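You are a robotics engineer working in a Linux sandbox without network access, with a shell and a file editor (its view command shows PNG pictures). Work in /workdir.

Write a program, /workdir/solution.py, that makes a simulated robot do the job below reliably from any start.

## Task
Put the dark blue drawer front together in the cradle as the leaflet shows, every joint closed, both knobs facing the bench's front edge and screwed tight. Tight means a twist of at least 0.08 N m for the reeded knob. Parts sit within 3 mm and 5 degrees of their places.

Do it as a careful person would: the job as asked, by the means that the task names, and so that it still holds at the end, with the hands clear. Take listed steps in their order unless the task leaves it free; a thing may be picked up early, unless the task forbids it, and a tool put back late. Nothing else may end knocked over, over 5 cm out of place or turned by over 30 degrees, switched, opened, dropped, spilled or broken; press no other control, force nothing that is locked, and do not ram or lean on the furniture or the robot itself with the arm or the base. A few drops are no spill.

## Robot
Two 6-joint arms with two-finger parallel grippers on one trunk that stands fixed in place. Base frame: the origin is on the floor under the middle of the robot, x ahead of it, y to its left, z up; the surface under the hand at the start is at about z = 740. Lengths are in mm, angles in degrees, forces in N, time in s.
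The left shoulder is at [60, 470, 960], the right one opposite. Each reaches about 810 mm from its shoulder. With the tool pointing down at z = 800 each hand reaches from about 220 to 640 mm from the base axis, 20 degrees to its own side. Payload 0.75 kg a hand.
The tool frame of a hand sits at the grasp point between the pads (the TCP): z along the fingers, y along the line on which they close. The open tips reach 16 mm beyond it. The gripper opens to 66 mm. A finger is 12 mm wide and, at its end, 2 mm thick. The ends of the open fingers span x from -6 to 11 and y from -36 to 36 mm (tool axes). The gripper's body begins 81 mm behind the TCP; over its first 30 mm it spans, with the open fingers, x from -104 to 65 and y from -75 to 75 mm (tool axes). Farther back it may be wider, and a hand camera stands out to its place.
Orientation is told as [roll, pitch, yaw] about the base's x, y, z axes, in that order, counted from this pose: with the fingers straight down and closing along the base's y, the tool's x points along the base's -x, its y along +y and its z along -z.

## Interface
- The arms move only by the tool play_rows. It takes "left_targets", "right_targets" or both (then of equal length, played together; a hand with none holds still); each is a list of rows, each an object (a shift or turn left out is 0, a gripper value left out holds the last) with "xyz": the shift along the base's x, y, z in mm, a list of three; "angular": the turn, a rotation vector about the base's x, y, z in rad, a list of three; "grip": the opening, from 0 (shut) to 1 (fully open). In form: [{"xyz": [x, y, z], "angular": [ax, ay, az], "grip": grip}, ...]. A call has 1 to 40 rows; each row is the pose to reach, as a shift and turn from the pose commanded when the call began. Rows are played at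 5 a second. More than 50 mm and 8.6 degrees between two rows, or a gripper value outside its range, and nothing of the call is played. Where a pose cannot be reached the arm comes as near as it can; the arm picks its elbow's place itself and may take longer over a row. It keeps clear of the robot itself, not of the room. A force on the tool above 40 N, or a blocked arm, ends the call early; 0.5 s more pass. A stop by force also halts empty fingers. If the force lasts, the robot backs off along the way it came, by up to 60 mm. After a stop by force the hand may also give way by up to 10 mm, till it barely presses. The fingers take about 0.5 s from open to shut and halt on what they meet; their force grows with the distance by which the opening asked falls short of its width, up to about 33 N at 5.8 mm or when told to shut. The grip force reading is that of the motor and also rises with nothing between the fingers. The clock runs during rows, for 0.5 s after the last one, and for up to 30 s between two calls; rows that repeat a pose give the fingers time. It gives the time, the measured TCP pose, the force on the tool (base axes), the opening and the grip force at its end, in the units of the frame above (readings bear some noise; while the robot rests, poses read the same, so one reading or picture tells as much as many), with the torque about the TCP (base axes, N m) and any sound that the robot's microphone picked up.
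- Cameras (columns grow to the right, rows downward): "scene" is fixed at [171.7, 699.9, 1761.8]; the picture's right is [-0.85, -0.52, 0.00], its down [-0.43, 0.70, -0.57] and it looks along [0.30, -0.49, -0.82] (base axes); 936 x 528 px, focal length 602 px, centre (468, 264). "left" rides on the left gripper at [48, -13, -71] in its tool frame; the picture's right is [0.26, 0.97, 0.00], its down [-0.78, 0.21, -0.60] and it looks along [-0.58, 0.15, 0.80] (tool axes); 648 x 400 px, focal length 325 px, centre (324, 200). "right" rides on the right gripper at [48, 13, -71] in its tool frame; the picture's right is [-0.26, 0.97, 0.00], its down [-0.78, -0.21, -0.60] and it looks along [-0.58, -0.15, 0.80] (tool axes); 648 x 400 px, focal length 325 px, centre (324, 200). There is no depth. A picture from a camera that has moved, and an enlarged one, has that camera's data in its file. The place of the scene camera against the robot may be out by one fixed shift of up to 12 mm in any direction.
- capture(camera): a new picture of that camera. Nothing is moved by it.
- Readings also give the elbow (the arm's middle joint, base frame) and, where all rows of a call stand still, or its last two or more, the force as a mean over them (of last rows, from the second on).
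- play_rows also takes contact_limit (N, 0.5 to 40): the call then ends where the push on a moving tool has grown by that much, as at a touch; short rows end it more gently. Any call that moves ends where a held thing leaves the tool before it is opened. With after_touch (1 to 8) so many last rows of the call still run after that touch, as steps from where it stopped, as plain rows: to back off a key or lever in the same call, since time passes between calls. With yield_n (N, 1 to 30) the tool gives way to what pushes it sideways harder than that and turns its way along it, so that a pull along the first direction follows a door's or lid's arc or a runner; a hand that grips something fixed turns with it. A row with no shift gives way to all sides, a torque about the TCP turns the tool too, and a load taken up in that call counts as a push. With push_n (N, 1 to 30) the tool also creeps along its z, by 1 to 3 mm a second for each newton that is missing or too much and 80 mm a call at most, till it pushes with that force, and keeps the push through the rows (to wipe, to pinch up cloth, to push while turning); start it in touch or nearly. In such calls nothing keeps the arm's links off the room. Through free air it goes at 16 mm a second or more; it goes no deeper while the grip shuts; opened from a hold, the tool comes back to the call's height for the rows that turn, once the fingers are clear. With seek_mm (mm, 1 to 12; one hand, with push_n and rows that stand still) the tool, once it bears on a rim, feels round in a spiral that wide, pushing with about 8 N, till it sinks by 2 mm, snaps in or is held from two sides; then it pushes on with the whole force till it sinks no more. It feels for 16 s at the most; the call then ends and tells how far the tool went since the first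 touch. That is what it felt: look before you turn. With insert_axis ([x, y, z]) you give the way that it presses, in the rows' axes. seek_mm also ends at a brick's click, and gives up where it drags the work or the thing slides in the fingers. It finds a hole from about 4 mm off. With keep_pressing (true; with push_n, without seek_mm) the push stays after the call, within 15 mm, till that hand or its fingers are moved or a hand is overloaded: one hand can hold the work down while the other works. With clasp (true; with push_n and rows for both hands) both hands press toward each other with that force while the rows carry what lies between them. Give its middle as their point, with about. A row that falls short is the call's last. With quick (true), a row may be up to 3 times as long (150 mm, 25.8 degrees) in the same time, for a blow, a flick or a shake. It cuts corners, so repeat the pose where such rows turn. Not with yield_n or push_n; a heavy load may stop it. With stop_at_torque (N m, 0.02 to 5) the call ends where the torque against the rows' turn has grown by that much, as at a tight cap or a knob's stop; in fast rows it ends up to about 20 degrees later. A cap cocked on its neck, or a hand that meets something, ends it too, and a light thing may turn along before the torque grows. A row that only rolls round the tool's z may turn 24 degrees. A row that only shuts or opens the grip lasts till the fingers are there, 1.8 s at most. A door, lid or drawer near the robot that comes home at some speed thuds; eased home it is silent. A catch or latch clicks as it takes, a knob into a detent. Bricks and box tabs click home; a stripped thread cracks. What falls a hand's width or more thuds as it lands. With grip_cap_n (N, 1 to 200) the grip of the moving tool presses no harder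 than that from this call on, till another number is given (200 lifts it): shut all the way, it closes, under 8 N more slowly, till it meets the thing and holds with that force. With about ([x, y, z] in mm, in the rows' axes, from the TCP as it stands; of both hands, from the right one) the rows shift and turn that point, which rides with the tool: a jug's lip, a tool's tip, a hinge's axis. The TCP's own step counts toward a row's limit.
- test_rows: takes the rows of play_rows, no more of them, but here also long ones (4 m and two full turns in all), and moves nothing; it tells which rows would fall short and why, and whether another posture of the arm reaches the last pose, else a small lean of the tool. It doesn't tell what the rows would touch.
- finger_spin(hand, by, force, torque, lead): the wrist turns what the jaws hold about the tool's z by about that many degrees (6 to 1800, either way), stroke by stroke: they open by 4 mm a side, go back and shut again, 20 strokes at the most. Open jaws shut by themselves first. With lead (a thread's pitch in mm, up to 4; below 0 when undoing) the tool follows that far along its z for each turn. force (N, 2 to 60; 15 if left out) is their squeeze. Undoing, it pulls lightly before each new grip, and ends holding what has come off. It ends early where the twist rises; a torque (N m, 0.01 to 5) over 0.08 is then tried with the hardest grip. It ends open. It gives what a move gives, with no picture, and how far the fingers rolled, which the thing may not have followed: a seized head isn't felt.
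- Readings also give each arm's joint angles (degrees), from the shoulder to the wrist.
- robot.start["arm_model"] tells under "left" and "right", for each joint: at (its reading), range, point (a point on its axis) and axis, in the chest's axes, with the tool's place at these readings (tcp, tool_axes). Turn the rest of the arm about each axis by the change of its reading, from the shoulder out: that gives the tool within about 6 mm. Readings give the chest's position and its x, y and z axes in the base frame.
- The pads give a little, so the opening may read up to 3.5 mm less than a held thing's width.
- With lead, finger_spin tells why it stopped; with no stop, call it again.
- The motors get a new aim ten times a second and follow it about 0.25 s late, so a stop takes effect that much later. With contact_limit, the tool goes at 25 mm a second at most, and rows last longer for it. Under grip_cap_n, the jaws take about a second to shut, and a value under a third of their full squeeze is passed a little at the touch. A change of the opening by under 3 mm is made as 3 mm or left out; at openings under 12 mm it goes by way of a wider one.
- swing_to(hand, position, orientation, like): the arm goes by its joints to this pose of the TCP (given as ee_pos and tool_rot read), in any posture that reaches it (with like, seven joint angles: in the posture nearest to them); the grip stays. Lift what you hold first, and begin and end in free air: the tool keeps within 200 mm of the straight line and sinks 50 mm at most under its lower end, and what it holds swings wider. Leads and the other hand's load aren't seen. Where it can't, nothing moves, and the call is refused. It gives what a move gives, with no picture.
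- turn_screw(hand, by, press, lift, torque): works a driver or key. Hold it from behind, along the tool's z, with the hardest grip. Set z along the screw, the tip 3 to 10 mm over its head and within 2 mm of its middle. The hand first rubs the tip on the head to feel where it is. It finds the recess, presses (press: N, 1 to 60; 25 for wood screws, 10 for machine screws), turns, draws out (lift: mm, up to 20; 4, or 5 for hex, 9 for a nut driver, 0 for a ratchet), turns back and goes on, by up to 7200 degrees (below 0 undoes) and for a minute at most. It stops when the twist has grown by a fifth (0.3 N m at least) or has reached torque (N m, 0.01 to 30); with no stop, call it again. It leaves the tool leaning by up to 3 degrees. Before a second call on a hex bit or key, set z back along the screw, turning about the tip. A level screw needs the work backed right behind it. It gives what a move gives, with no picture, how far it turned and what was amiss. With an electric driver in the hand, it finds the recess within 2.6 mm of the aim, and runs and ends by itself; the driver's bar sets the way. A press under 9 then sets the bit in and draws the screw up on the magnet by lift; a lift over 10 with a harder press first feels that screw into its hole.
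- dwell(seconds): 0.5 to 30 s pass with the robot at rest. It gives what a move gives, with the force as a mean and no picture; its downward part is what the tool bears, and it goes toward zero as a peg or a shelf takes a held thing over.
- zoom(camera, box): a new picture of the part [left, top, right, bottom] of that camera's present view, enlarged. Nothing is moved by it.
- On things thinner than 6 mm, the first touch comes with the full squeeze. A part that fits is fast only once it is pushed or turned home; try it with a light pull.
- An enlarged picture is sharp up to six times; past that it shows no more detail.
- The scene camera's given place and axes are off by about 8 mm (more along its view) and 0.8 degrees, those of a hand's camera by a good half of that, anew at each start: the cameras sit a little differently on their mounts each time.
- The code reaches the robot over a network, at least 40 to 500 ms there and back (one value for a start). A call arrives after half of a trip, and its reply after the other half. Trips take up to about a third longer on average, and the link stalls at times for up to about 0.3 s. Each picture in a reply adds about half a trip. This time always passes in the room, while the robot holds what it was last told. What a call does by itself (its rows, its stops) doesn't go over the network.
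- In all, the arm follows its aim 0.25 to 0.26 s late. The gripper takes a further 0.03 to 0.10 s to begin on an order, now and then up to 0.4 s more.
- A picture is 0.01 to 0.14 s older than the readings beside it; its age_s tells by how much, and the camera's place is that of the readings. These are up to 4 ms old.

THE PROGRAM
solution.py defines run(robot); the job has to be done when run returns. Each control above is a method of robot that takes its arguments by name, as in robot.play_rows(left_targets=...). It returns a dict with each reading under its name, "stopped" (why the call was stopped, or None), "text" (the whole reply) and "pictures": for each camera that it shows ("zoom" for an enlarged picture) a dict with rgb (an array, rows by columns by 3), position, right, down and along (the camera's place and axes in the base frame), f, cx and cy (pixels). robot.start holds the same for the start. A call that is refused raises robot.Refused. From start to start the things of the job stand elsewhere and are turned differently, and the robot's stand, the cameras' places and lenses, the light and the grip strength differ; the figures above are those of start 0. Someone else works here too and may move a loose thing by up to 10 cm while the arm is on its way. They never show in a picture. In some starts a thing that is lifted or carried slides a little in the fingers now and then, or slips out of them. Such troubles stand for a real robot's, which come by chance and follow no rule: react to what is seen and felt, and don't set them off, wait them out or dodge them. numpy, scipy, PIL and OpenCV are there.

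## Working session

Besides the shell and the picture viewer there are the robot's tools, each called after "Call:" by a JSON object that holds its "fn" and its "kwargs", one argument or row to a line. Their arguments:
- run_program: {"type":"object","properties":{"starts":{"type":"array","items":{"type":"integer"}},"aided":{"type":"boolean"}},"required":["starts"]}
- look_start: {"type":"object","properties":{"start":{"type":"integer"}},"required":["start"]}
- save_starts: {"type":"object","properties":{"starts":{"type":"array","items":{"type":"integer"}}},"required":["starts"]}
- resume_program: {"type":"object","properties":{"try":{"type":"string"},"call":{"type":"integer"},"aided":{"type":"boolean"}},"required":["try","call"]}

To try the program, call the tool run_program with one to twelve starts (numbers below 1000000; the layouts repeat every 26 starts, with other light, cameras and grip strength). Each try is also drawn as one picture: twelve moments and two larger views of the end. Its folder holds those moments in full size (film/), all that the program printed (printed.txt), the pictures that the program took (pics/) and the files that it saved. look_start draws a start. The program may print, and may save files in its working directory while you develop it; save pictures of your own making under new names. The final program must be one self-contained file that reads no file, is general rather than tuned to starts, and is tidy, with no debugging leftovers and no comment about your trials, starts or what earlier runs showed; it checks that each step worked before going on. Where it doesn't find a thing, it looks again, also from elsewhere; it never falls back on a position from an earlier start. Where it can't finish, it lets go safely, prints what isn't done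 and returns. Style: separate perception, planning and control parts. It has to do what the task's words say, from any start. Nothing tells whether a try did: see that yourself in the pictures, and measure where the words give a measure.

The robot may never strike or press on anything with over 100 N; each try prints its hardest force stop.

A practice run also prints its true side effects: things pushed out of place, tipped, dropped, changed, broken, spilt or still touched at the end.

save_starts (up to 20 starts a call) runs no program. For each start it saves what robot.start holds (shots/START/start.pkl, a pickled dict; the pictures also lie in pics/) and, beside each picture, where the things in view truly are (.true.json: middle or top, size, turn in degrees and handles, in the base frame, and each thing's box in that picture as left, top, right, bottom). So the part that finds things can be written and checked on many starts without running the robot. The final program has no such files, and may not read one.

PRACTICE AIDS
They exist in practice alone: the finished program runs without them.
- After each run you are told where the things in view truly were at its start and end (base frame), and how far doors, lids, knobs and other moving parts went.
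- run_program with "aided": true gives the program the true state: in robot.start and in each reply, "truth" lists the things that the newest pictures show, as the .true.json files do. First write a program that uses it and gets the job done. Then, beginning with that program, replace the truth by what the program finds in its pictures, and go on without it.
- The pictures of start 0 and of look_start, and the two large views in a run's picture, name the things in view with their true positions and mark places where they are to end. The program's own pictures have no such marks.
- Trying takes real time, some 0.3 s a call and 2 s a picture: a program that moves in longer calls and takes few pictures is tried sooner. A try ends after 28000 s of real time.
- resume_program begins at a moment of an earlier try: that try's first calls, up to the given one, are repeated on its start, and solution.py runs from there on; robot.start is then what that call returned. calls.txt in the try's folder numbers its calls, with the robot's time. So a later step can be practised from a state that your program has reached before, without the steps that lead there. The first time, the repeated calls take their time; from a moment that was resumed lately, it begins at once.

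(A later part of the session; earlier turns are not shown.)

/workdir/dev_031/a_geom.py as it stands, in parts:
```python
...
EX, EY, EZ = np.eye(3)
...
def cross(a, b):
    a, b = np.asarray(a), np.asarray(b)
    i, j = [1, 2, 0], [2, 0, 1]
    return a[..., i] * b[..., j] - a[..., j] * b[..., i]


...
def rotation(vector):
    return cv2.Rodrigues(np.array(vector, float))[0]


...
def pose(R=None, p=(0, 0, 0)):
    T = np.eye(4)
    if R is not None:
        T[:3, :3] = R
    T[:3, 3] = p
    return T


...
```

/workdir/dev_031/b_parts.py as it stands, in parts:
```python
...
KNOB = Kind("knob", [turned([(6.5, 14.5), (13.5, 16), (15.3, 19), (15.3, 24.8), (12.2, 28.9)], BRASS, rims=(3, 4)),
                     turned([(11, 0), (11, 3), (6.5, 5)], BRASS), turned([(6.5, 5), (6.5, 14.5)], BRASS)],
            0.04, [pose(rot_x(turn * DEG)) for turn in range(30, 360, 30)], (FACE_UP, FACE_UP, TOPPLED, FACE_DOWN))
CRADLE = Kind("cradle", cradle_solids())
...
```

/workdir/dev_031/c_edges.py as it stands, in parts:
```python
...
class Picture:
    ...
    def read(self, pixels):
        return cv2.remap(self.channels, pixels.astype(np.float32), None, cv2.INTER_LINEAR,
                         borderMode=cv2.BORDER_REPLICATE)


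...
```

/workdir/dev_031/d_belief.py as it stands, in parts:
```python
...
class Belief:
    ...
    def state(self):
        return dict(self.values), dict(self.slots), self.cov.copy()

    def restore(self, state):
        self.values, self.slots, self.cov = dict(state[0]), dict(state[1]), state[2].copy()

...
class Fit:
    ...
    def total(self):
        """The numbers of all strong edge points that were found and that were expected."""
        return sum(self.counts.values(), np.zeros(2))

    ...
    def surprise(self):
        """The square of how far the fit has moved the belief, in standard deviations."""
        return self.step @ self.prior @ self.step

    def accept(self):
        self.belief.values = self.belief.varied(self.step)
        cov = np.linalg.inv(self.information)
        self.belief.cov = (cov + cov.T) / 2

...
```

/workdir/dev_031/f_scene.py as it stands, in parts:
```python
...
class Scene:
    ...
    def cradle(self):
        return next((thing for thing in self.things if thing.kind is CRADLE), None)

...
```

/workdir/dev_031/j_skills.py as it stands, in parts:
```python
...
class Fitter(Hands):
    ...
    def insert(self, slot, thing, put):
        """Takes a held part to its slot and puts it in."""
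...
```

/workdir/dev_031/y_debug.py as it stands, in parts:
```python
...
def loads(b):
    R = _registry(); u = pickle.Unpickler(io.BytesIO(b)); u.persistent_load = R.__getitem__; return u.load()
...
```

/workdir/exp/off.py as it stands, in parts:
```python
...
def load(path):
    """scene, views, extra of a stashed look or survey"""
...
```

View /tmp/a.png

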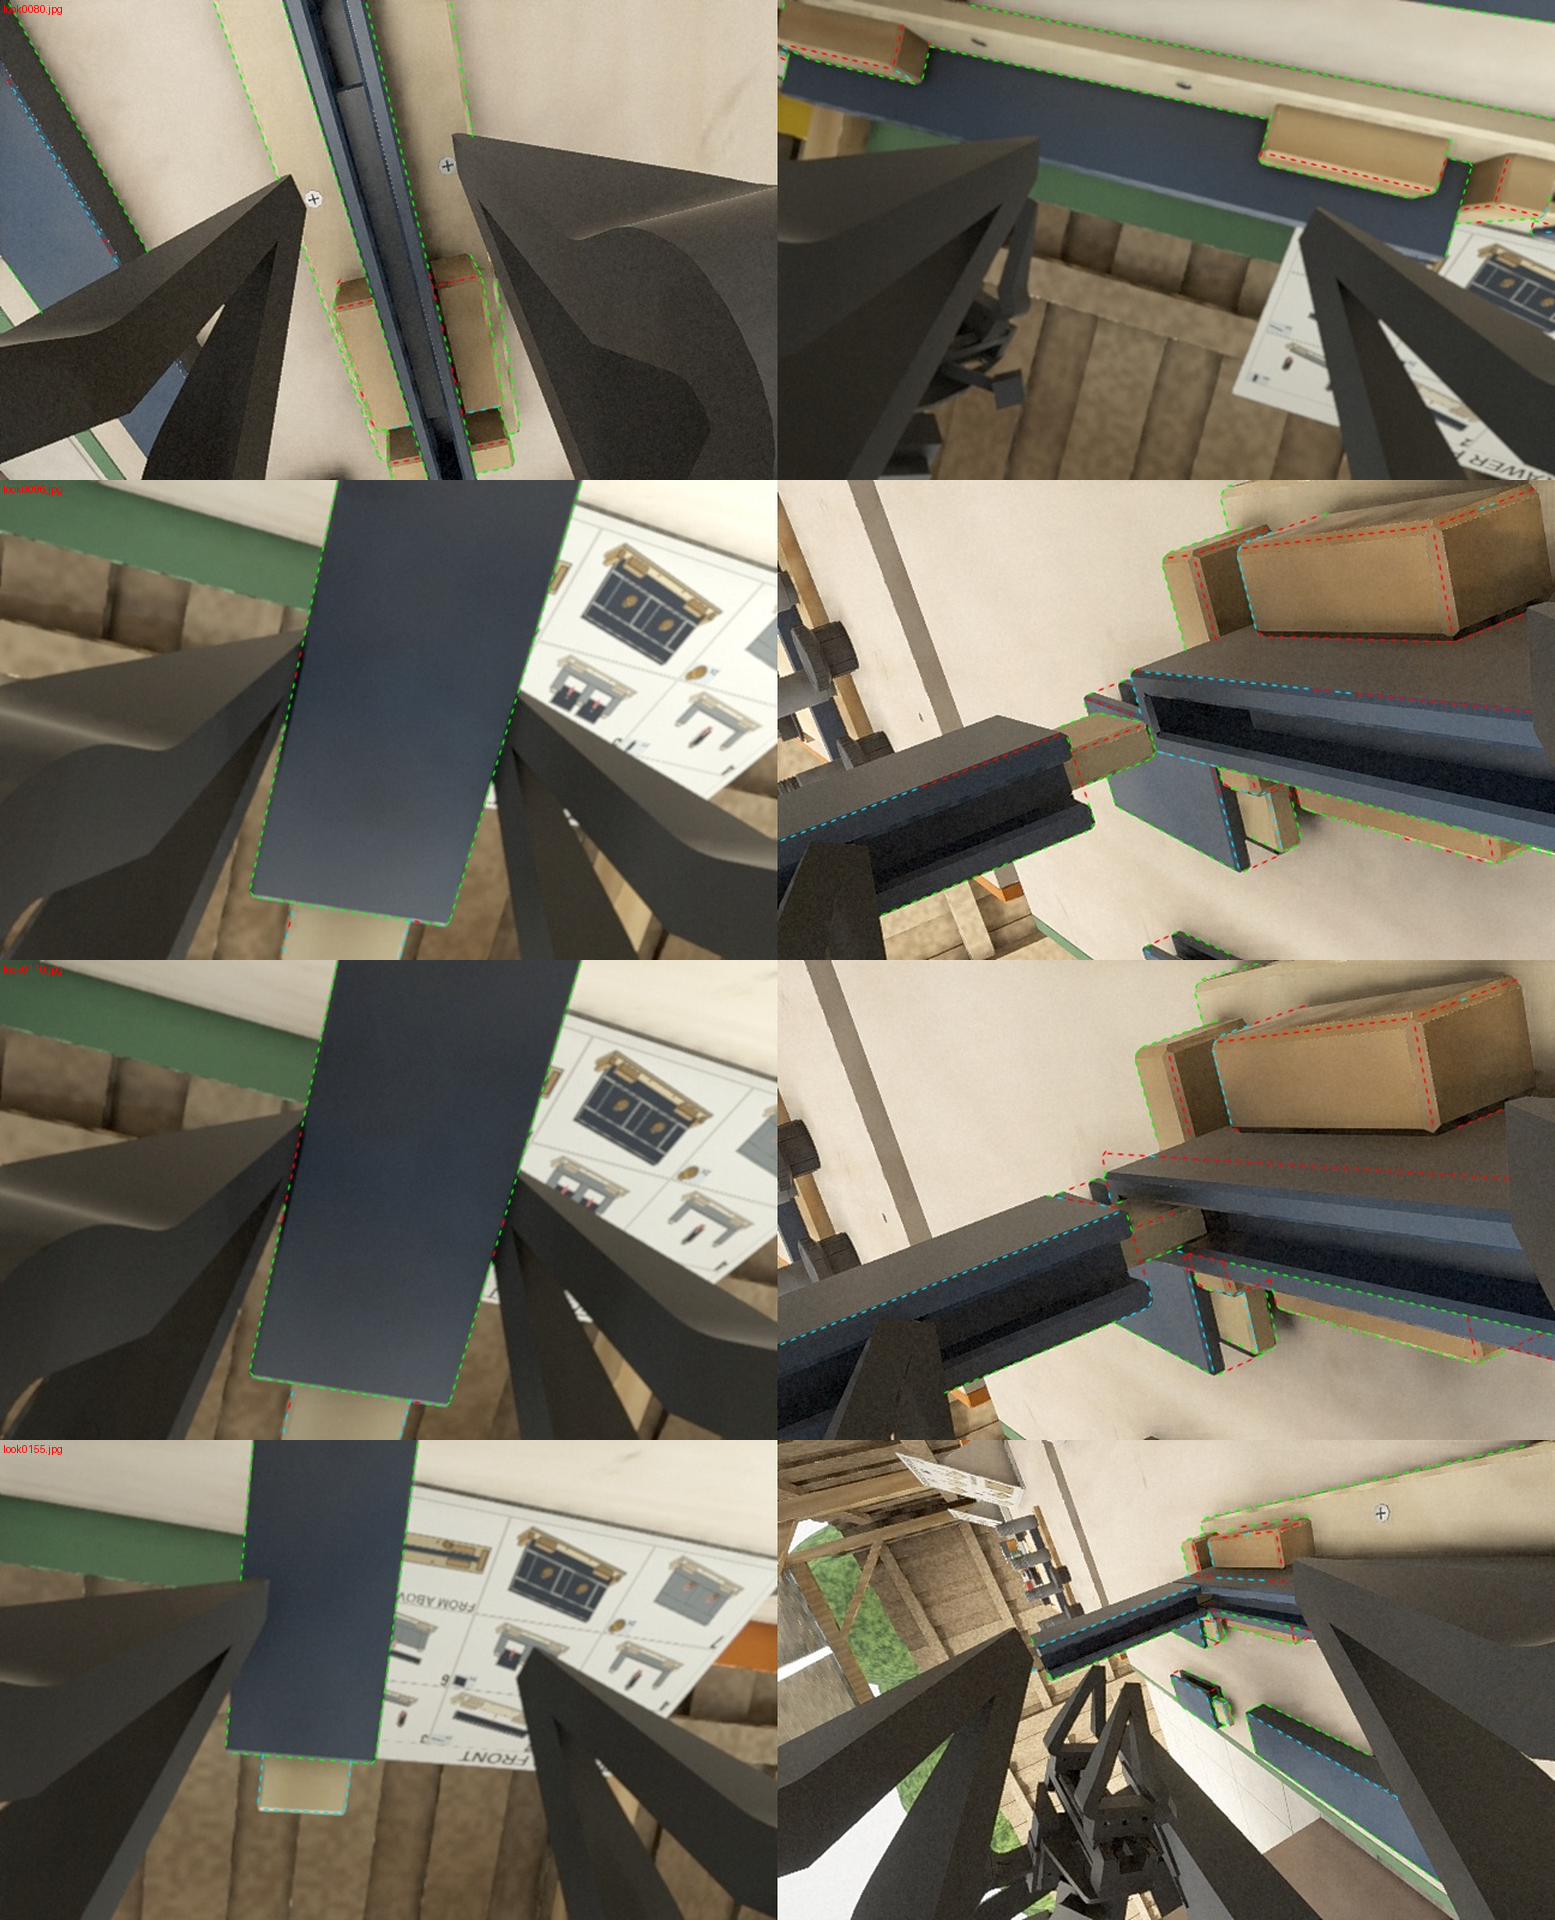

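```bash
cd /workdir && cat dev/d_belief.py
```

```text
# ======================================================================================
# Perception: the joint estimate of all poses and of the robot's own errors
# ======================================================================================


def as_root(sigma):
    """A root of a covariance, from standard deviations or as it is given."""
    return np.diag(sigma) if np.ndim(sigma) == 1 else sigma


def spread(turn, shift, axes=np.eye(3)):
    """A root of a pose's covariance, from its deviations (degrees and mm) about and along some axes."""
    root = np.zeros((6, 6))
    root[:3, :3], root[3:, 3:] = axes * np.multiply(turn, DEG), axes * shift
    return root


class Belief:
    """Named values (poses or vectors) with one covariance. A pose varies by a turn and shift in its own axes."""

    def __init__(self):
        self.values, self.slots, self.cov = {}, {}, np.zeros((0, 0))

    def put(self, name, value, sigma):
        """Sets a value that owes nothing to the others."""
        self.drop(name)
        root = as_root(sigma)
        n, size = len(self.cov), len(root)
        self.values[name], self.slots[name] = value, slice(n, n + size)
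        self.cov = np.pad(self.cov, (0, size))
        self.cov[n:, n:] = root @ root.T

    def drop(self, name):
        if name in self.slots:
            gone = self.slots.pop(name)
            size = gone.stop - gone.start
            del self.values[name]
            self.cov = np.delete(np.delete(self.cov, gone, 0), gone, 1)
            self.slots = {key: slice(s.start - size, s.stop - size) if s.start > gone.start else s
                          for key, s in self.slots.items()}

    def loosen(self, name, sigma):
        root = as_root(sigma)
        self.cov[self.slots[name], self.slots[name]] += root @ root.T

    def loosen_together(self, changes):
        """Adds one doubt that changes several named values at once."""
        column = np.zeros(len(self.cov))
        for name, change in changes.items():
            column[self.slots[name]] = change
        self.cov = self.cov + np.outer(column, column)

    def turn(self, name, by):
        """Gives a pose other axes of its own."""
        slot, change = self.slots[name], twists(inverse(by))
        self.values[name] = self.values[name] @ by
        self.cov[slot, :] = change @ self.cov[slot, :]
        self.cov[:, slot] = self.cov[:, slot] @ change.T

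    def fade(self, name, keep, sigma):
        """Keeps only a share of what is known of a vector that is otherwise as uncertain as sigma."""
        slot = self.slots[name]
        self.values[name] = keep * self.values[name]
        self.cov[slot, :] *= keep[:, None]
        self.cov[:, slot] *= keep
        self.loosen(name, sigma * np.sqrt(1 - keep ** 2))

    def varied(self, step):
        values = {}
        for name, value in self.values.items():
            part = step[self.slots[name]]
            values[name] = value + part if value.ndim == 1 else value @ pose(rotation(part[:3]), part[3:])
        return values

    def state(self):
        return dict(self.values), dict(self.slots), self.cov.copy()

    def restore(self, state):
        self.values, self.slots, self.cov = dict(state[0]), dict(state[1]), state[2].copy()

    def locate(self, frame, values=None, known=None):
        """A frame's pose, and its twist for a change of each of the belief's numbers."""
        known = {} if known is None else known
        if frame not in known:
            if frame is None:
                known[frame] = np.eye(4), np.zeros((6, len(self.cov)))
            else:
                values = values or self.values
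                known[frame] = frame.place(values, self.slots, *self.locate(frame.parent, values, known))
        return known[frame]

    def pose(self, frame):
        return self.locate(frame)[0]

    def relative(self, frame, against):
        """A frame's pose in another, and the rates of its turn about and shift along its own axes."""
        (T, J), (base, base_rates) = self.locate(frame), self.locate(against)
        return inverse(base) @ T, np.linalg.solve(twists(T), J - base_rates)

    def doubt(self, frame, against=None):
        """The covariance of a frame's pose in another."""
        rates = self.relative(frame, against)[1]
        return rates @ self.cov @ rates.T

    def observe(self, frame, against, measured, sigma):
        """Takes in a measurement of a frame's pose in another."""
        T, rates = self.relative(frame, against)
        error = inverse(T) @ measured
        gain = self.cov @ rates.T @ np.linalg.inv(rates @ self.cov @ rates.T + as_root(sigma) @ as_root(sigma).T)
        self.values = self.varied(gain @ np.r_[rotation_vector(error[:3, :3]), error[:3, 3]])
        self.cov = self.cov - gain @ rates @ self.cov
        self.cov = (self.cov + self.cov.T) / 2


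class Frame:
    """A frame that stands in its parent (None: the base) at a pose of the belief."""

    def __init__(self, name, parent=None):
        self.name, self.parent = name, parent

    def place(self, values, slots, T, J):
        T, J = T @ values[self.name], J.copy()
        J[:, slots[self.name]] += twists(T)
        return T, J


class Fixed:
    """A frame at a known pose in its parent."""

    def __init__(self, T, parent=None):
        self.T, self.parent = T, parent

    def place(self, values, slots, T, J):
        return T @ self.T, J


class ToolFrame:
    """The true tool frame of an arm at some joint readings.

    The arm's errors are offsets and give of the joints and a shift of the shoulder; `play` names
    the small errors of the joints that change with every move.
    """

    ERRORS = np.r_[np.array([0.9, 0.5, 0.5, 2.6, 0.8, 1.4]) * DEG, np.array([0.05, 0.12, 0.5, 0.4]) * DEG, 3, 3, 3]
    PLAY = np.array([0.06, 0.06, 0.08, 0.14, 0.08, 0.14]) * DEG
    parent = None

    def __init__(self, hand, play, q, torques):
        self.hand, self.play, self.q, self.torques = hand, play, q, torques

    def slack(self, values, torques):
        """How far the joints truly are from their readings."""
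        errors = values[self.hand]
        return errors[:6] + np.r_[0, errors[6:10], 0] * torques + values[self.play]

    def place(self, values, slots, T, J):
        posture = Posture(self.hand, self.q + self.slack(values, self.torques))
        rates, J = posture.twists(), J.copy()
        J[:, slots[self.hand]] = np.c_[rates, (rates * self.torques)[:, 1:5], np.eye(6)[:, 3:]]
        J[:, slots[self.play]] = rates
        return shifted(posture.tool, values[self.hand][10:]), J


class View:
    """A picture with its camera's frame and the (frame, shape) pairs of all that may show in it."""

    def __init__(self, picture, camera, bodies):
        self.picture, self.camera, self.bodies = picture, camera, bodies

    def with_bodies(self, bodies):
        return View(self.picture, self.camera, self.bodies + bodies)


class Fit:
    """Moves the belief till the edges of the wanted frames lie on the edges in the views."""

    INDEPENDENT_POINTS = 30

    def __init__(self, belief, views, wanted, spacing=9):
        self.belief, self.views, self.wanted, self.spacing = belief, views, wanted, spacing
        self.prior = np.linalg.inv(belief.cov)
        self.root = np.linalg.cholesky(belief.cov)
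        self.step = np.zeros(len(belief.cov))
        self.information = self.prior
        self.counts = {frame: np.zeros(2) for frame in wanted}

    def run(self, sweep=True):
        self._sample()
        if sweep and self._sweep([[0, 1, 2]], 50):
            self._sample()
            self._sweep([[k] for k in range(6)], 97)
            self._sample()
        for reach, tolerances in ((8, (4.0, 2.5, 1.5)), (4, (1.2, 0.8, 0.7))):
            if reach == 4:
                self._sample()
            for edges in self.edges:
                edges.search(reach, self.spacing)
            for tolerance in tolerances:
                self._descend(tolerance)
        return self

    def reach_out(self):
        """Draws the belief toward edges that lie far off, as the ends of long things may."""
        for tolerances in ((16, 12), (8, 6)):
            self._sample()
            for edges in self.edges:
                edges.search(tolerances[0] + 6, self.spacing)
            for tolerance in tolerances:
                self._descend(tolerance)
        return self

    def total(self):
        """The numbers of all strong edge points that were found and that were expected."""
        return sum(self.counts.values(), np.zeros(2))

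    def support(self, frame):
        """The share of a frame's expected strong edge points that were found in place, and their number."""
        found, expected = self.counts[frame]
        return found / max(expected, 1), expected

    def surprise(self):
        """The square of how far the fit has moved the belief, in standard deviations."""
        return self.step @ self.prior @ self.step

    def accept(self):
        self.belief.values = self.belief.varied(self.step)
        cov = np.linalg.inv(self.information)
        self.belief.cov = (cov + cov.T) / 2

    def _placed(self):
        values, known = self.belief.varied(self.step), {}
        return lambda frame: self.belief.locate(frame, values, known)

    def _sample(self):
        locate = self._placed()
        self.seen, self.edges = [], []
        for view in self.views:
            wanted = [b for b, (frame, _) in enumerate(view.bodies) if frame in self.wanted]
            placed = [(locate(frame)[0], shape) for frame, shape in view.bodies]
            edges = Edges(view.picture, locate(view.camera)[0], placed, wanted, self.spacing)
            if len(edges.body):
                self.seen.append(view)
                self.edges.append(edges)

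    def _linearise(self, view, edges, locate):
        numbers = np.unique(edges.body)
        camera, camera_rate = locate(view.camera)
        shift, rates = edges.linearise(camera, {b: locate(view.bodies[b][0])[0] for b in numbers})
        return shift, rates, {b: locate(view.bodies[b][0])[1] - camera_rate for b in numbers}

    def _sweep(self, groups, percentile):
        """Tries a grid along each group of the belief's most telling doubts; False if they are too small for that.

        A grid is fine enough for the given percentile of the points.
        """
        locate, movers = self._placed(), []
        for view, edges in zip(self.seen, self.edges):
            _, rates, relative = self._linearise(view, edges, locate)
            mover = np.zeros((len(rates), 2, len(self.step)))
            for b, J in relative.items():
                mover[edges.body == b] = rates[edges.body == b] @ (J @ self.root)
            movers.append(mover)
        if sum(map(len, movers)) < 6:
            return False
        across = np.vstack([np.einsum("nc,nck->nk", e.normal, m) for e, m in zip(self.edges, movers)])
        modes = np.linalg.svd(across, full_matrices=False)[2][:6]
        moves = np.abs(across @ modes.T)
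        sizes = np.maximum(np.percentile(moves, percentile, axis=0), np.sqrt((moves ** 2).mean(0))) + 1e-6
        if sizes.max() < 2:
            return False
        start, best = modes @ np.linalg.solve(self.root, self.step), np.zeros(6)
        for group in groups:
            pitch = max(1.5, (np.prod(np.maximum(6 * sizes[group], 2)) / 2500) ** (1 / len(group)))
            ticks = [np.arange(-int(3 * s / pitch), int(3 * s / pitch) + 1) * pitch / s if k in group else [best[k]]
                     for k, s in enumerate(sizes)]
            grid = np.array(list(itertools.product(*ticks)))
            grid = grid[(grid[:, group] ** 2).sum(1) < 10]
            score = sum(edges.agreement(np.einsum("nck,gk->ngc", mover @ modes.T, grid), 0.8 + pitch * 0.8)
                        for edges, mover in zip(self.edges, movers))
            best = grid[np.argmax(score / len(across) - 0.002 * ((grid + start) ** 2).sum(1))]
        self.step = self.step + self.root @ (best @ modes)
        return True

    def _descend(self, tolerance):
        locate = self._placed()
        information, pull = self.prior.copy(), -self.prior @ self.step
        self.counts = {frame: np.zeros(2) for frame in self.wanted}
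        for view, edges in zip(self.seen, self.edges):
            shift, rates, relative = self._linearise(view, edges, locate)
            rows = np.einsum("nc,nck->nk", edges.normal, rates)
            noise = np.hypot(0.4, edges.blur * edges.picture.f / edges.depth)
            ways, trust = edges.misfit(shift, np.hypot(tolerance, 2 * noise))
            weight = trust / noise ** 2
            for b, J in relative.items():
                own = edges.body == b
                weighted = rows[own].T * weight[own] * min(1, self.INDEPENDENT_POINTS / own.sum())
                information += J.T @ (weighted @ rows[own]) @ J
                pull += J.T @ (weighted @ ways[own])
                self.counts[view.bodies[b][0]] += (trust[own & edges.sure] > 0.2).sum(), (own & edges.sure).sum()
        self.information = information
        self.step = self.step + np.linalg.solve(information, pull)
```

```bash
cd /workdir && cat > exp/l1.py <<'EOF'
"""upright hypothesis against the running one"""
import sys; sys.path.insert(0,'/workdir/exp')
from off import *
def flat(T): return pose(rotation(cross(T[:3, 0] * T[0, 0], EX)) @ T[:3, :3], T[:3, 3] * (0, 1, 1))
def lean(S):
    r=[t for t in S.things if t.placed and t.frame.parent is S.cradle.frame]
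    return r and np.degrees(np.arcsin(S.belief.values[r[0].name][0,2]))
for f in sys.argv[1:]:
    S,V,W=load(f); st=S.belief.state(); rest=[t for t in S.things if t not in (W or [])]
    l0=lean(S); fit=S.fit(V,rest); fit.accept(); a=(lean(S),fit.total(),[fit.counts[t.frame] for t in rest if t.placed],fit.surprise())
    S.belief.restore(st)
    for t in S.things:
        if t.placed and t.kind is not CRADLE and t.kind is not KNOB: S.belief.values[t.name]=flat(S.belief.values[t.name])
    fit=S.fit(V,rest); fit.accept(); b=(lean(S),fit.total(),[fit.counts[t.frame] for t in rest if t.placed],fit.surprise())
    print(f[-12:],'%.1f'%l0,'| run %.1f'%a[0],a[1],*a[2],'%.0f'%a[3],'| up %.1f'%b[0],b[1],*b[2],'%.0f'%b[3])
EOF
python3 exp/l1.py runs/032_start179/look0{096,099,103,110,117,124,131,136,143,147,150,155,160,163,168,171,176}.pkl runs/032_start179/survey0192.pkl; grep -h -o "lean [-0-9.]*" runs/03[02]_start*/log.txt | awk '{a=$2<0?-$2:$2; h[int(a)]++} END{for(k in h) print k,h[k]}' | sort -n; for d in runs/0{28,29,30,32}_start*; do echo $d $(grep -o "lean [-0-9.]*" $d/log.txt | awk '{a=$2<0?-$2:$2; if(a>m)m=a} END{print m}'); done | sort -k2 -n | tail -12
```

```text
look0096.pkl 0.1 | run 1.8 [104. 149.] [46. 83.] [23. 23.] 14 | up 2.2 [112. 146.] [55. 81.] [22. 22.] 15
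look0099.pkl 1.7 | run 2.5 [ 94. 146.] [38. 82.] [22. 22.] 8 | up 2.3 [ 92. 145.] [38. 82.] [20. 21.] 10
look0103.pkl 2.4 | run 4.3 [107. 146.] [59. 84.] [18. 23.] 4 | up -2.5 [112. 139.] [57. 77.] [24. 24.] 12
look0110.pkl 4.3 | run 7.2 [ 99. 137.] [51. 77.] [23. 29.] 10 | up 0.1 [116. 138.] [71. 86.] [22. 23.] 7
look0117.pkl 7.1 | run 7.9 [ 90. 138.] [45. 78.] [23. 29.] 9 | up 0.9 [ 90. 145.] [47. 92.] [22. 23.] 10
look0124.pkl 7.9 | run 7.9 [107. 141.] [62. 82.] [21. 27.] 2 | up 0.8 [122. 148.] [77. 96.] [21. 21.] 4
look0131.pkl 7.9 | run 8.2 [ 92. 138.] [53. 81.] [18. 26.] 7 | up 1.1 [ 99. 149.] [56. 96.] [22. 22.] 7
look0136.pkl 8.2 | run 8.1 [104. 140.] [61. 83.] [19. 26.] 3 | up 1.0 [122. 150.] [78. 98.] [20. 21.] 5
look0143.pkl 8.2 | run 9.6 [ 91. 139.] [58. 81.] [10. 25.] 3 | up -0.8 [109. 147.] [68. 96.] [19. 19.] 6
look0147.pkl 9.5 | run 9.3 [ 85. 131.] [52. 75.] [10. 23.] 1 | up -1.1 [110. 138.] [71. 90.] [16. 17.] 7
look0150.pkl 9.3 | run 9.1 [ 89. 132.] [57. 76.] [10. 23.] 1 | up -1.3 [112. 138.] [74. 90.] [16. 17.] 7
look0155.pkl 9.1 | run 7.3 [116. 129.] [50. 57.] [4. 6.] 7 | up -0.6 [131. 149.] [57. 61.] [13. 25.] 5
look0160.pkl 6.9 | run 7.1 [138. 147.] [38. 39.] [35. 35.] 10 | up 0.8 [138. 147.] [39. 40.] [33. 33.] 17
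look0163.pkl 7.0 | run 7.1 [130. 139.] [36. 36.] [33. 33.] 2 | up 0.8 [131. 140.] [37. 37.] [32. 32.] 6
look0168.pkl 7.1 | run 7.9 [144. 154.] [68. 72.] [19. 19.] 26 | up 1.4 [144. 155.] [70. 74.] [15. 16.] 29
look0171.pkl 7.9 | run 7.4 [142. 158.] [68. 75.] [19. 19.] 9 | up 0.6 [140. 158.] [68. 77.] [15. 16.] 10
look0176.pkl 7.4 | run 8.3 [121. 133.] [35. 35.] [34. 35.] 4 | up 1.5 [126. 136.] [37. 37.] [34. 34.] 12
rvey0192.pkl 8.0 | run 6.9 [ 989. 1070.] [31. 33.] [207. 218.] [16. 40.] 48 | up -0.9 [1006. 1076.] [31. 34.] [207. 230.] [33. 33.] 52
0 2464
1 504
2 251
3 85
4 41
5 22
6 20
7 8
8 3
9 7
runs/028_start76 6
runs/029_start79 6
runs/032_start156 6
runs/028_start55 6.2
runs/029_start90 6.3
runs/028_start57 6.5
runs/030_start124 7.1
runs/028_start65 7.2
runs/028_start75 7.2
runs/028_start58 7.7
runs/032_start179 9.5
runs/029_start98 10.8
```

```bash
cd /workdir && cat > exp/l2.py <<'EOF'
"""upright hypothesis on all stored looks with a large lean"""
import sys; sys.path.insert(0,'/workdir/exp')
from off import *
def flat(T): return pose(rotation(cross(T[:3, 0] * T[0, 0], EX)) @ T[:3, :3], T[:3, 3] * (0, 1, 1))
def lean(S):
    r=[t for t in S.things if t.placed and S.cradle and t.frame.parent is S.cradle.frame]
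    return np.degrees(np.arcsin(S.belief.values[r[0].name][0,2])) if r else 0
for f in sorted(sum((glob.glob(f'/workdir/runs/{p}/look*.pkl') for p in sys.argv[1:]),[])):
    S=loads(open(f,'rb').read())[0]
    if abs(lean(S))<2.5: continue
    S,V,W=load(f); st=S.belief.state(); rest=[t for t in S.things if t.placed or t not in W]
    l0=lean(S); fit=S.fit(V,rest); fit.accept(); a=(lean(S),fit.total(),fit.surprise())
    S.belief.restore(st)
    for t in S.things:
        if t.placed and t.kind is not CRADLE and t.kind is not KNOB: S.belief.values[t.name]=flat(S.belief.values[t.name])
    fit=S.fit(V,rest); fit.accept(); b=(lean(S),fit.total(),fit.surprise())
    print(f[14:-4],'n%d'%(sum(t.placed for t in S.things)-1),W[0].kind.name,'%.1f'%l0,'| run %.1f'%a[0],a[1],'%.0f'%a[2],'| up %.1f'%b[0],b[1],'%.0f'%b[2],'UP' if b[1][0]>a[1][0] else '',flush=True)
EOF
(python3 exp/l2.py '032_start1[56]*' '032_start17[1-6]' > /tmp/l2a.txt &  python3 exp/l2.py '029_start98' '030_start124' '029_start90' '030_start10*' > /tmp/l2b.txt; wait); cat /tmp/l2a.txt /tmp/l2b.txt | wc -l;  cat /tmp/l2a.txt /tmp/l2b.txt | grep -c UP; cat /tmp/l2b.txt | cut -c1-130 | head -120
```

```text
214
108
029_start90/look0111 n1 stile -2.8 | run -3.4 [100. 109.] 7 | up -4.1 [103. 112.] 17 UP
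029_start90/look0114 n1 stile -3.3 | run -3.9 [111. 119.] 4 | up -4.5 [114. 122.] 17 UP
029_start90/look0119 n2 stile -3.9 | run -0.5 [153. 158.] 23 | up -0.7 [153. 157.] 15 
029_start90/look0655 n8 knob 6.3 | run 6.2 [168. 177.] 30 | up 0.1 [123. 202.] 3 
029_start90/look0659 n8 knob 6.2 | run 6.2 [172. 193.] 64 | up 0.2 [135. 191.] 28 
029_start90/look0663 n8 knob 6.2 | run 6.1 [153. 212.] 18 | up 0.4 [204. 212.] 46 UP
029_start90/look0667 n8 knob 6.1 | run 5.4 [148. 209.] 15 | up -0.1 [196. 209.] 43 UP
029_start90/look0670 n8 knob 5.4 | run 3.6 [185. 194.] 54 | up 3.8 [179. 193.] 45 
029_start90/look0673 n8 knob 3.6 | run 3.6 [200. 204.] 25 | up 3.3 [201. 204.] 22 UP
029_start90/look0679 n9 knob 3.6 | run -5.5 [296. 305.] 41 | up -5.6 [297. 305.] 33 UP
029_start90/look0685 n9 rail -5.5 | run -5.5 [254. 288.] 44 | up -5.7 [222. 255.] 40 
029_start90/look0688 n9 rail -5.4 | run -5.3 [215. 226.] 34 | up -0.1 [ 39. 246.] 15 
029_start90/look0695 n9 knob -5.3 | run 0.7 [ 69. 102.] 46 | up 0.4 [ 71. 101.] 34 UP
029_start98/look0098 n1 stile -2.6 | run -2.4 [151. 202.] 10 | up -1.2 [156. 204.] 11 UP
029_start98/look0108 n1 stile -2.9 | run -4.0 [173. 214.] 4 | up -3.1 [174. 216.] 10 UP
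029_start98/look0115 n1 stile -4.0 | run -5.8 [164. 208.] 8 | up 2.7 [149. 207.] 10 
029_start98/look0120 n1 stile -5.8 | run -6.3 [148. 200.] 1 | up 2.3 [152. 207.] 5 UP
029_start98/look0125 n1 stile -6.3 | run -7.0 [145. 198.] 2 | up 1.6 [148. 211.] 4 UP
029_start98/look0129 n1 stile -6.9 | run -7.1 [154. 198.] 3 | up 1.5 [155. 210.] 5 UP
029_start98/look0135 n1 stile -7.1 | run -7.2 [156. 198.] 5 | up 1.3 [159. 210.] 7 UP
029_start98/look0139 n1 stile -7.2 | run -7.1 [148. 199.] 11 | up 1.4 [150. 209.] 12 UP
029_start98/look0143 n1 stile -7.1 | run -7.9 [155. 197.] 12 | up 0.6 [155. 208.] 10 
029_start98/look0147 n1 stile -7.9 | run -7.6 [150. 193.] 9 | up 1.0 [152. 204.] 9 UP
029_start98/look0150 n1 stile -7.6 | run -7.3 [150. 193.] 7 | up 1.2 [154. 206.] 8 UP
029_start98/look0153 n1 stile -7.3 | run -7.3 [159. 197.] 7 | up 1.2 [162. 210.] 8 UP
029_start98/look0157 n1 stile -7.3 | run -7.6 [155. 198.] 7 | up 1.0 [158. 210.] 7 UP
029_start98/look0161 n1 stile -7.6 | run -7.6 [149. 197.] 2 | up 0.9 [149. 208.] 3 
029_start98/look0165 n1 stile -7.6 | run -6.8 [148. 198.] 4 | up 1.7 [148. 209.] 5 
029_start98/look0167 n1 stile -6.8 | run -6.8 [152. 197.] 1 | up -0.0 [162. 212.] 4 UP
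029_start98/look0171 n1 stile -6.8 | run -6.6 [128. 146.] 7 | up 0.0 [147. 165.] 6 UP
029_start98/look0178 n1 stile -6.6 | run -4.9 [162. 191.] 27 | up 3.1 [162. 190.] 33 
029_start98/look0185 n1 stile -4.9 | run -3.4 [118. 173.] 11 | up -0.3 [117. 174.] 10 
029_start98/look0189 n1 stile -3.4 | run -3.2 [118. 187.] 11 | up 2.3 [129. 187.] 15 UP
029_start98/look0193 n1 stile -3.3 | run -2.4 [126. 186.] 11 | up -1.7 [127. 188.] 12 UP
029_start98/look0218 n1 stile -2.7 | run -4.4 [112. 171.] 4 | up -2.2 [110. 171.] 4 
029_start98/look0222 n1 stile -4.4 | run -4.2 [170. 184.] 6 | up 0.9 [167. 185.] 7 
029_start98/look0229 n1 stile -4.2 | run -3.4 [119. 170.] 2 | up -0.9 [120. 171.] 3 UP
029_start98/look0236 n1 stile -3.4 | run -1.9 [145. 171.] 3 | up 2.6 [143. 170.] 5 
029_start98/look0268 n1 stile 4.9 | run 7.0 [122. 166.] 8 | up 0.8 [123. 165.] 6 UP
029_start98/look0275 n1 stile 7.0 | run 6.0 [124. 160.] 2 | up 1.3 [111. 159.] 2 
029_start98/look0282 n1 stile 6.0 | run 4.6 [121. 163.] 1 | up 3.1 [110. 164.] 4 
029_start98/look0289 n1 stile 4.6 | run 4.3 [120. 164.] 1 | up 3.0 [110. 164.] 5 
029_start98/look0296 n1 stile 4.3 | run 8.0 [130. 165.] 8 | up 2.3 [117. 164.] 4 
029_start98/look0303 n1 stile 8.0 | run 8.5 [138. 161.] 1 | up 3.3 [133. 160.] 7 
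029_start98/look0307 n1 stile 8.5 | run 9.6 [122. 160.] 2 | up 3.5 [107. 159.] 7 
029_start98/look0311 n1 stile 9.6 | run 10.2 [119. 137.] 1 | up 3.1 [114. 159.] 6 
029_start98/look0316 n1 stile 10.2 | run 10.1 [121. 137.] 0 | up 3.3 [119. 158.] 7 
029_start98/look0320 n1 stile 10.1 | run 10.2 [120. 138.] 0 | up 3.4 [116. 159.] 7 
029_start98/look0323 n1 stile 10.2 | run 10.1 [121. 138.] 1 | up 3.2 [119. 160.] 6 
029_start98/look0326 n1 stile 10.1 | run 10.3 [120. 137.] 1 | up 3.4 [112. 158.] 7 
029_start98/look0329 n1 stile 10.3 | run 10.1 [119. 137.] 0 | up 3.3 [117. 158.] 7 
029_start98/look0333 n1 stile 10.1 | run 9.5 [120. 137.] 1 | up 3.0 [137. 158.] 6 UP
029_start98/look0340 n1 stile 9.5 | run 8.8 [136. 161.] 2 | up 1.8 [138. 159.] 2 UP
029_start98/look0347 n1 stile 8.8 | run 9.3 [120. 140.] 1 | up 2.3 [141. 160.] 4 UP
029_start98/look0354 n1 stile 9.3 | run 9.5 [119. 138.] 1 | up 2.4 [139. 160.] 4 UP
029_start98/look0361 n1 stile 9.5 | run 9.6 [118. 138.] 1 | up 2.5 [132. 160.] 4 UP
029_start98/look0368 n1 stile 9.6 | run 10.2 [118. 139.] 1 | up 2.7 [107. 160.] 5 
029_start98/look0375 n1 stile 10.2 | run 10.7 [119. 137.] 1 | up 3.0 [111. 159.] 5 
029_start98/look0379 n1 stile 10.7 | run 10.8 [116. 137.] 1 | up 3.0 [108. 158.] 5 
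029_start98/look0386 n1 stile 10.8 | run 9.8 [118. 137.] 1 | up 2.6 [121. 158.] 4 UP
029_start98/look0393 n1 stile 9.8 | run 9.5 [119. 139.] 0 | up 2.4 [139. 158.] 4 UP
029_start98/look0400 n1 stile 9.5 | run 10.0 [114. 135.] 1 | up 3.2 [120. 157.] 7 UP
029_start98/look0405 n1 stile 10.0 | run 9.8 [116. 135.] 0 | up 3.1 [120. 157.] 6 UP
029_start98/look0410 n1 stile 9.8 | run 9.6 [112. 135.] 0 | up 3.0 [126. 156.] 6 UP
029_start98/look0415 n1 stile 9.6 | run 10.0 [115. 135.] 0 | up 3.2 [119. 157.] 6 UP
029_start98/look0419 n1 stile 10.0 | run 9.9 [116. 133.] 0 | up 3.0 [117. 150.] 6 UP
030_start104/look0118 n1 stile -2.5 | run -2.5 [286. 298.] 9 | up -0.8 [292. 302.] 15 UP
030_start104/look0127 n1 stile -2.6 | run -4.0 [278. 295.] 16 | up -2.4 [278. 292.] 20 
030_start104/look0130 n1 stile -4.1 | run -3.4 [297. 304.] 9 | up -1.4 [296. 302.] 13 
030_start104/look0135 n2 stile -3.4 | run -2.8 [311. 340.] 43 | up -1.3 [314. 340.] 20 UP
030_start104/look0138 n2 stile -2.9 | run -2.8 [90. 90.] 5 | up 0.0 [90. 90.] 5 
030_start104/look0140 n2 stile -2.8 | run -2.9 [55. 56.] 2 | up -0.0 [55. 56.] 2 
030_start104/look0147 n2 stile -2.9 | run -2.9 [62. 62.] 3 | up -0.0 [62. 62.] 3 
030_start104/look0151 n2 stile -2.9 | run -2.4 [49. 50.] 17 | up -0.2 [51. 51.] 9 UP
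030_start104/look0185 n2 stile -2.9 | run -2.6 [227. 244.] 3 | up -0.7 [229. 246.] 4 UP
030_start104/look0188 n2 stile -2.6 | run -2.7 [216. 235.] 4 | up -0.9 [219. 238.] 5 UP
030_start104/look0193 n3 stile -2.6 | run -2.2 [277. 303.] 30 | up -0.9 [282. 303.] 15 UP
030_start104/look0233 n3 muntin -3.2 | run -1.6 [139. 172.] 7 | up 1.4 [136. 172.] 12 
030_start106/look0145 n1 stile -3.2 | run -2.7 [206. 240.] 13 | up -1.4 [192. 226.] 13 
030_start106/look0150 n2 stile -2.7 | run -2.1 [212. 223.] 34 | up -1.2 [211. 222.] 23 
030_start106/look0461 n7 knob 5.4 | run 5.1 [136. 154.] 22 | up 5.1 [137. 156.] 24 UP
030_start106/look0466 n7 knob 5.1 | run 5.0 [126. 151.] 18 | up 5.2 [147. 174.] 30 UP
030_start106/look0469 n7 knob 5.0 | run 5.0 [117. 137.] 10 | up 5.0 [117. 137.] 15 
030_start106/look0472 n7 knob 5.0 | run 5.0 [114. 131.] 14 | up 4.7 [113. 133.] 12 
030_start106/look0478 n8 knob 5.0 | run -0.0 [231. 242.] 29 | up -0.1 [233. 242.] 20 UP
030_start124/look0167 n2 stile 4.6 | run 4.6 [77. 84.] 7 | up 0.0 [77. 84.] 7 
030_start124/look0169 n2 stile 4.6 | run 4.6 [43. 49.] 14 | up 0.0 [43. 49.] 14 
030_start124/look0175 n2 stile 4.6 | run 4.6 [60. 63.] 1 | up 0.0 [60. 63.] 1 
030_start124/look0179 n2 stile 4.6 | run 5.7 [34. 34.] 17 | up -0.7 [34. 34.] 6 
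030_start124/look0182 n2 stile 5.7 | run 5.5 [53. 71.] 18 | up -0.1 [68. 70.] 7 UP
030_start124/look0185 n2 stile 5.5 | run 5.6 [156. 196.] 15 | up -0.1 [180. 194.] 45 UP
030_start124/look0188 n2 stile 5.6 | run 5.6 [150. 185.] 7 | up 0.0 [159. 183.] 18 UP
030_start124/look0194 n2 stile 5.6 | run 5.7 [255. 276.] 20 | up -0.1 [264. 274.] 19 UP
030_start124/look0196 n2 stile 5.7 | run 5.8 [110. 120.] 5 | up 0.0 [111. 117.] 4 UP
030_start124/look0200 n2 stile 5.6 | run 6.0 [167. 188.] 14 | up -0.1 [164. 185.] 20 
030_start124/look0207 n2 stile 6.1 | run 6.0 [169. 195.] 9 | up -0.6 [148. 184.] 9 
030_start124/look0212 n2 stile 6.1 | run 6.3 [168. 196.] 6 | up -0.5 [149. 185.] 7 
030_start124/look0218 n2 stile 6.4 | run 6.5 [173. 200.] 5 | up -0.4 [152. 187.] 7 
030_start124/look0221 n2 stile 6.6 | run 6.8 [169. 195.] 28 | up 0.1 [151. 186.] 28 
030_start124/look0226 n2 stile 6.8 | run 4.8 [167. 201.] 4 | up -1.3 [163. 194.] 3 
030_start124/look0229 n2 stile 4.9 | run 5.1 [170. 204.] 2 | up -1.4 [170. 200.] 5 
030_start124/look0231 n2 stile 5.1 | run 5.1 [170. 204.] 2 | up -1.3 [169. 200.] 4 
030_start124/look0233 n2 stile 5.1 | run 5.1 [173. 204.] 3 | up -1.2 [171. 200.] 4 
030_start124/look0235 n2 stile 5.1 | run 5.1 [160. 204.] 2 | up -1.2 [152. 200.] 3 
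030_start124/look0237 n2 stile 5.1 | run 5.1 [157. 204.] 2 | up -1.2 [147. 200.] 3 
030_start124/look0241 n2 stile 5.1 | run 4.8 [159. 195.] 3 | up -1.2 [160. 194.] 4 UP
030_start124/look0244 n2 stile 4.8 | run 5.1 [178. 217.] 3 | up -1.0 [178. 217.] 4 
030_start124/look0249 n3 stile 5.1 | run 5.4 [228. 327.] 27 | up -0.6 [275. 298.] 18 UP
030_start124/look0269 n3 stile 4.3 | run 4.6 [174. 205.] 45 | up 0.2 [111. 213.] 62 
030_start124/look0272 n3 stile 4.5 | run 4.6 [187. 209.] 12 | up 0.1 [186. 212.] 51 
030_start124/look0277 n2 stile 4.5 | run 4.9 [140. 195.] 20 | up -1.6 [147. 204.] 23 UP
030_start124/look0280 n2 stile 4.9 | run 5.0 [116. 188.] 13 | up -1.5 [121. 205.] 18 UP
030_start124/look0285 n3 stile 5.0 | run 5.5 [142. 218.] 30 | up -0.8 [194. 216.] 12 UP
030_start124/look0292 n3 stile 5.7 | run 5.8 [208. 240.] 41 | up 0.2 [239. 258.] 24 UP
030_start124/look0295 n3 stile 5.8 | run 5.8 [216. 253.] 30 | up -0.0 [180. 258.] 63 
030_start124/look0299 n2 stile 5.8 | run 6.9 [122. 163.] 6 | up -3.0 [155. 186.] 12 UP
030_start124/look0302 n2 stile 6.9 | run 5.5 [ 97. 147.] 18 | up -2.9 [125. 170.] 25 UP
030_start124/look0307 n3 stile 5.5 | run 6.7 [157. 231.] 44 | up -2.6 [220. 253.] 52 UP
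030_start124/look0310 n3 muntin 7.0 | run 7.0 [0. 0.] 0 | up 0.1 [0. 0.] 0 
030_start124/look0312 n3 muntin 7.0 | run 7.0 [0. 0.] 0 | up 0.1 [0. 0.] 0 
```

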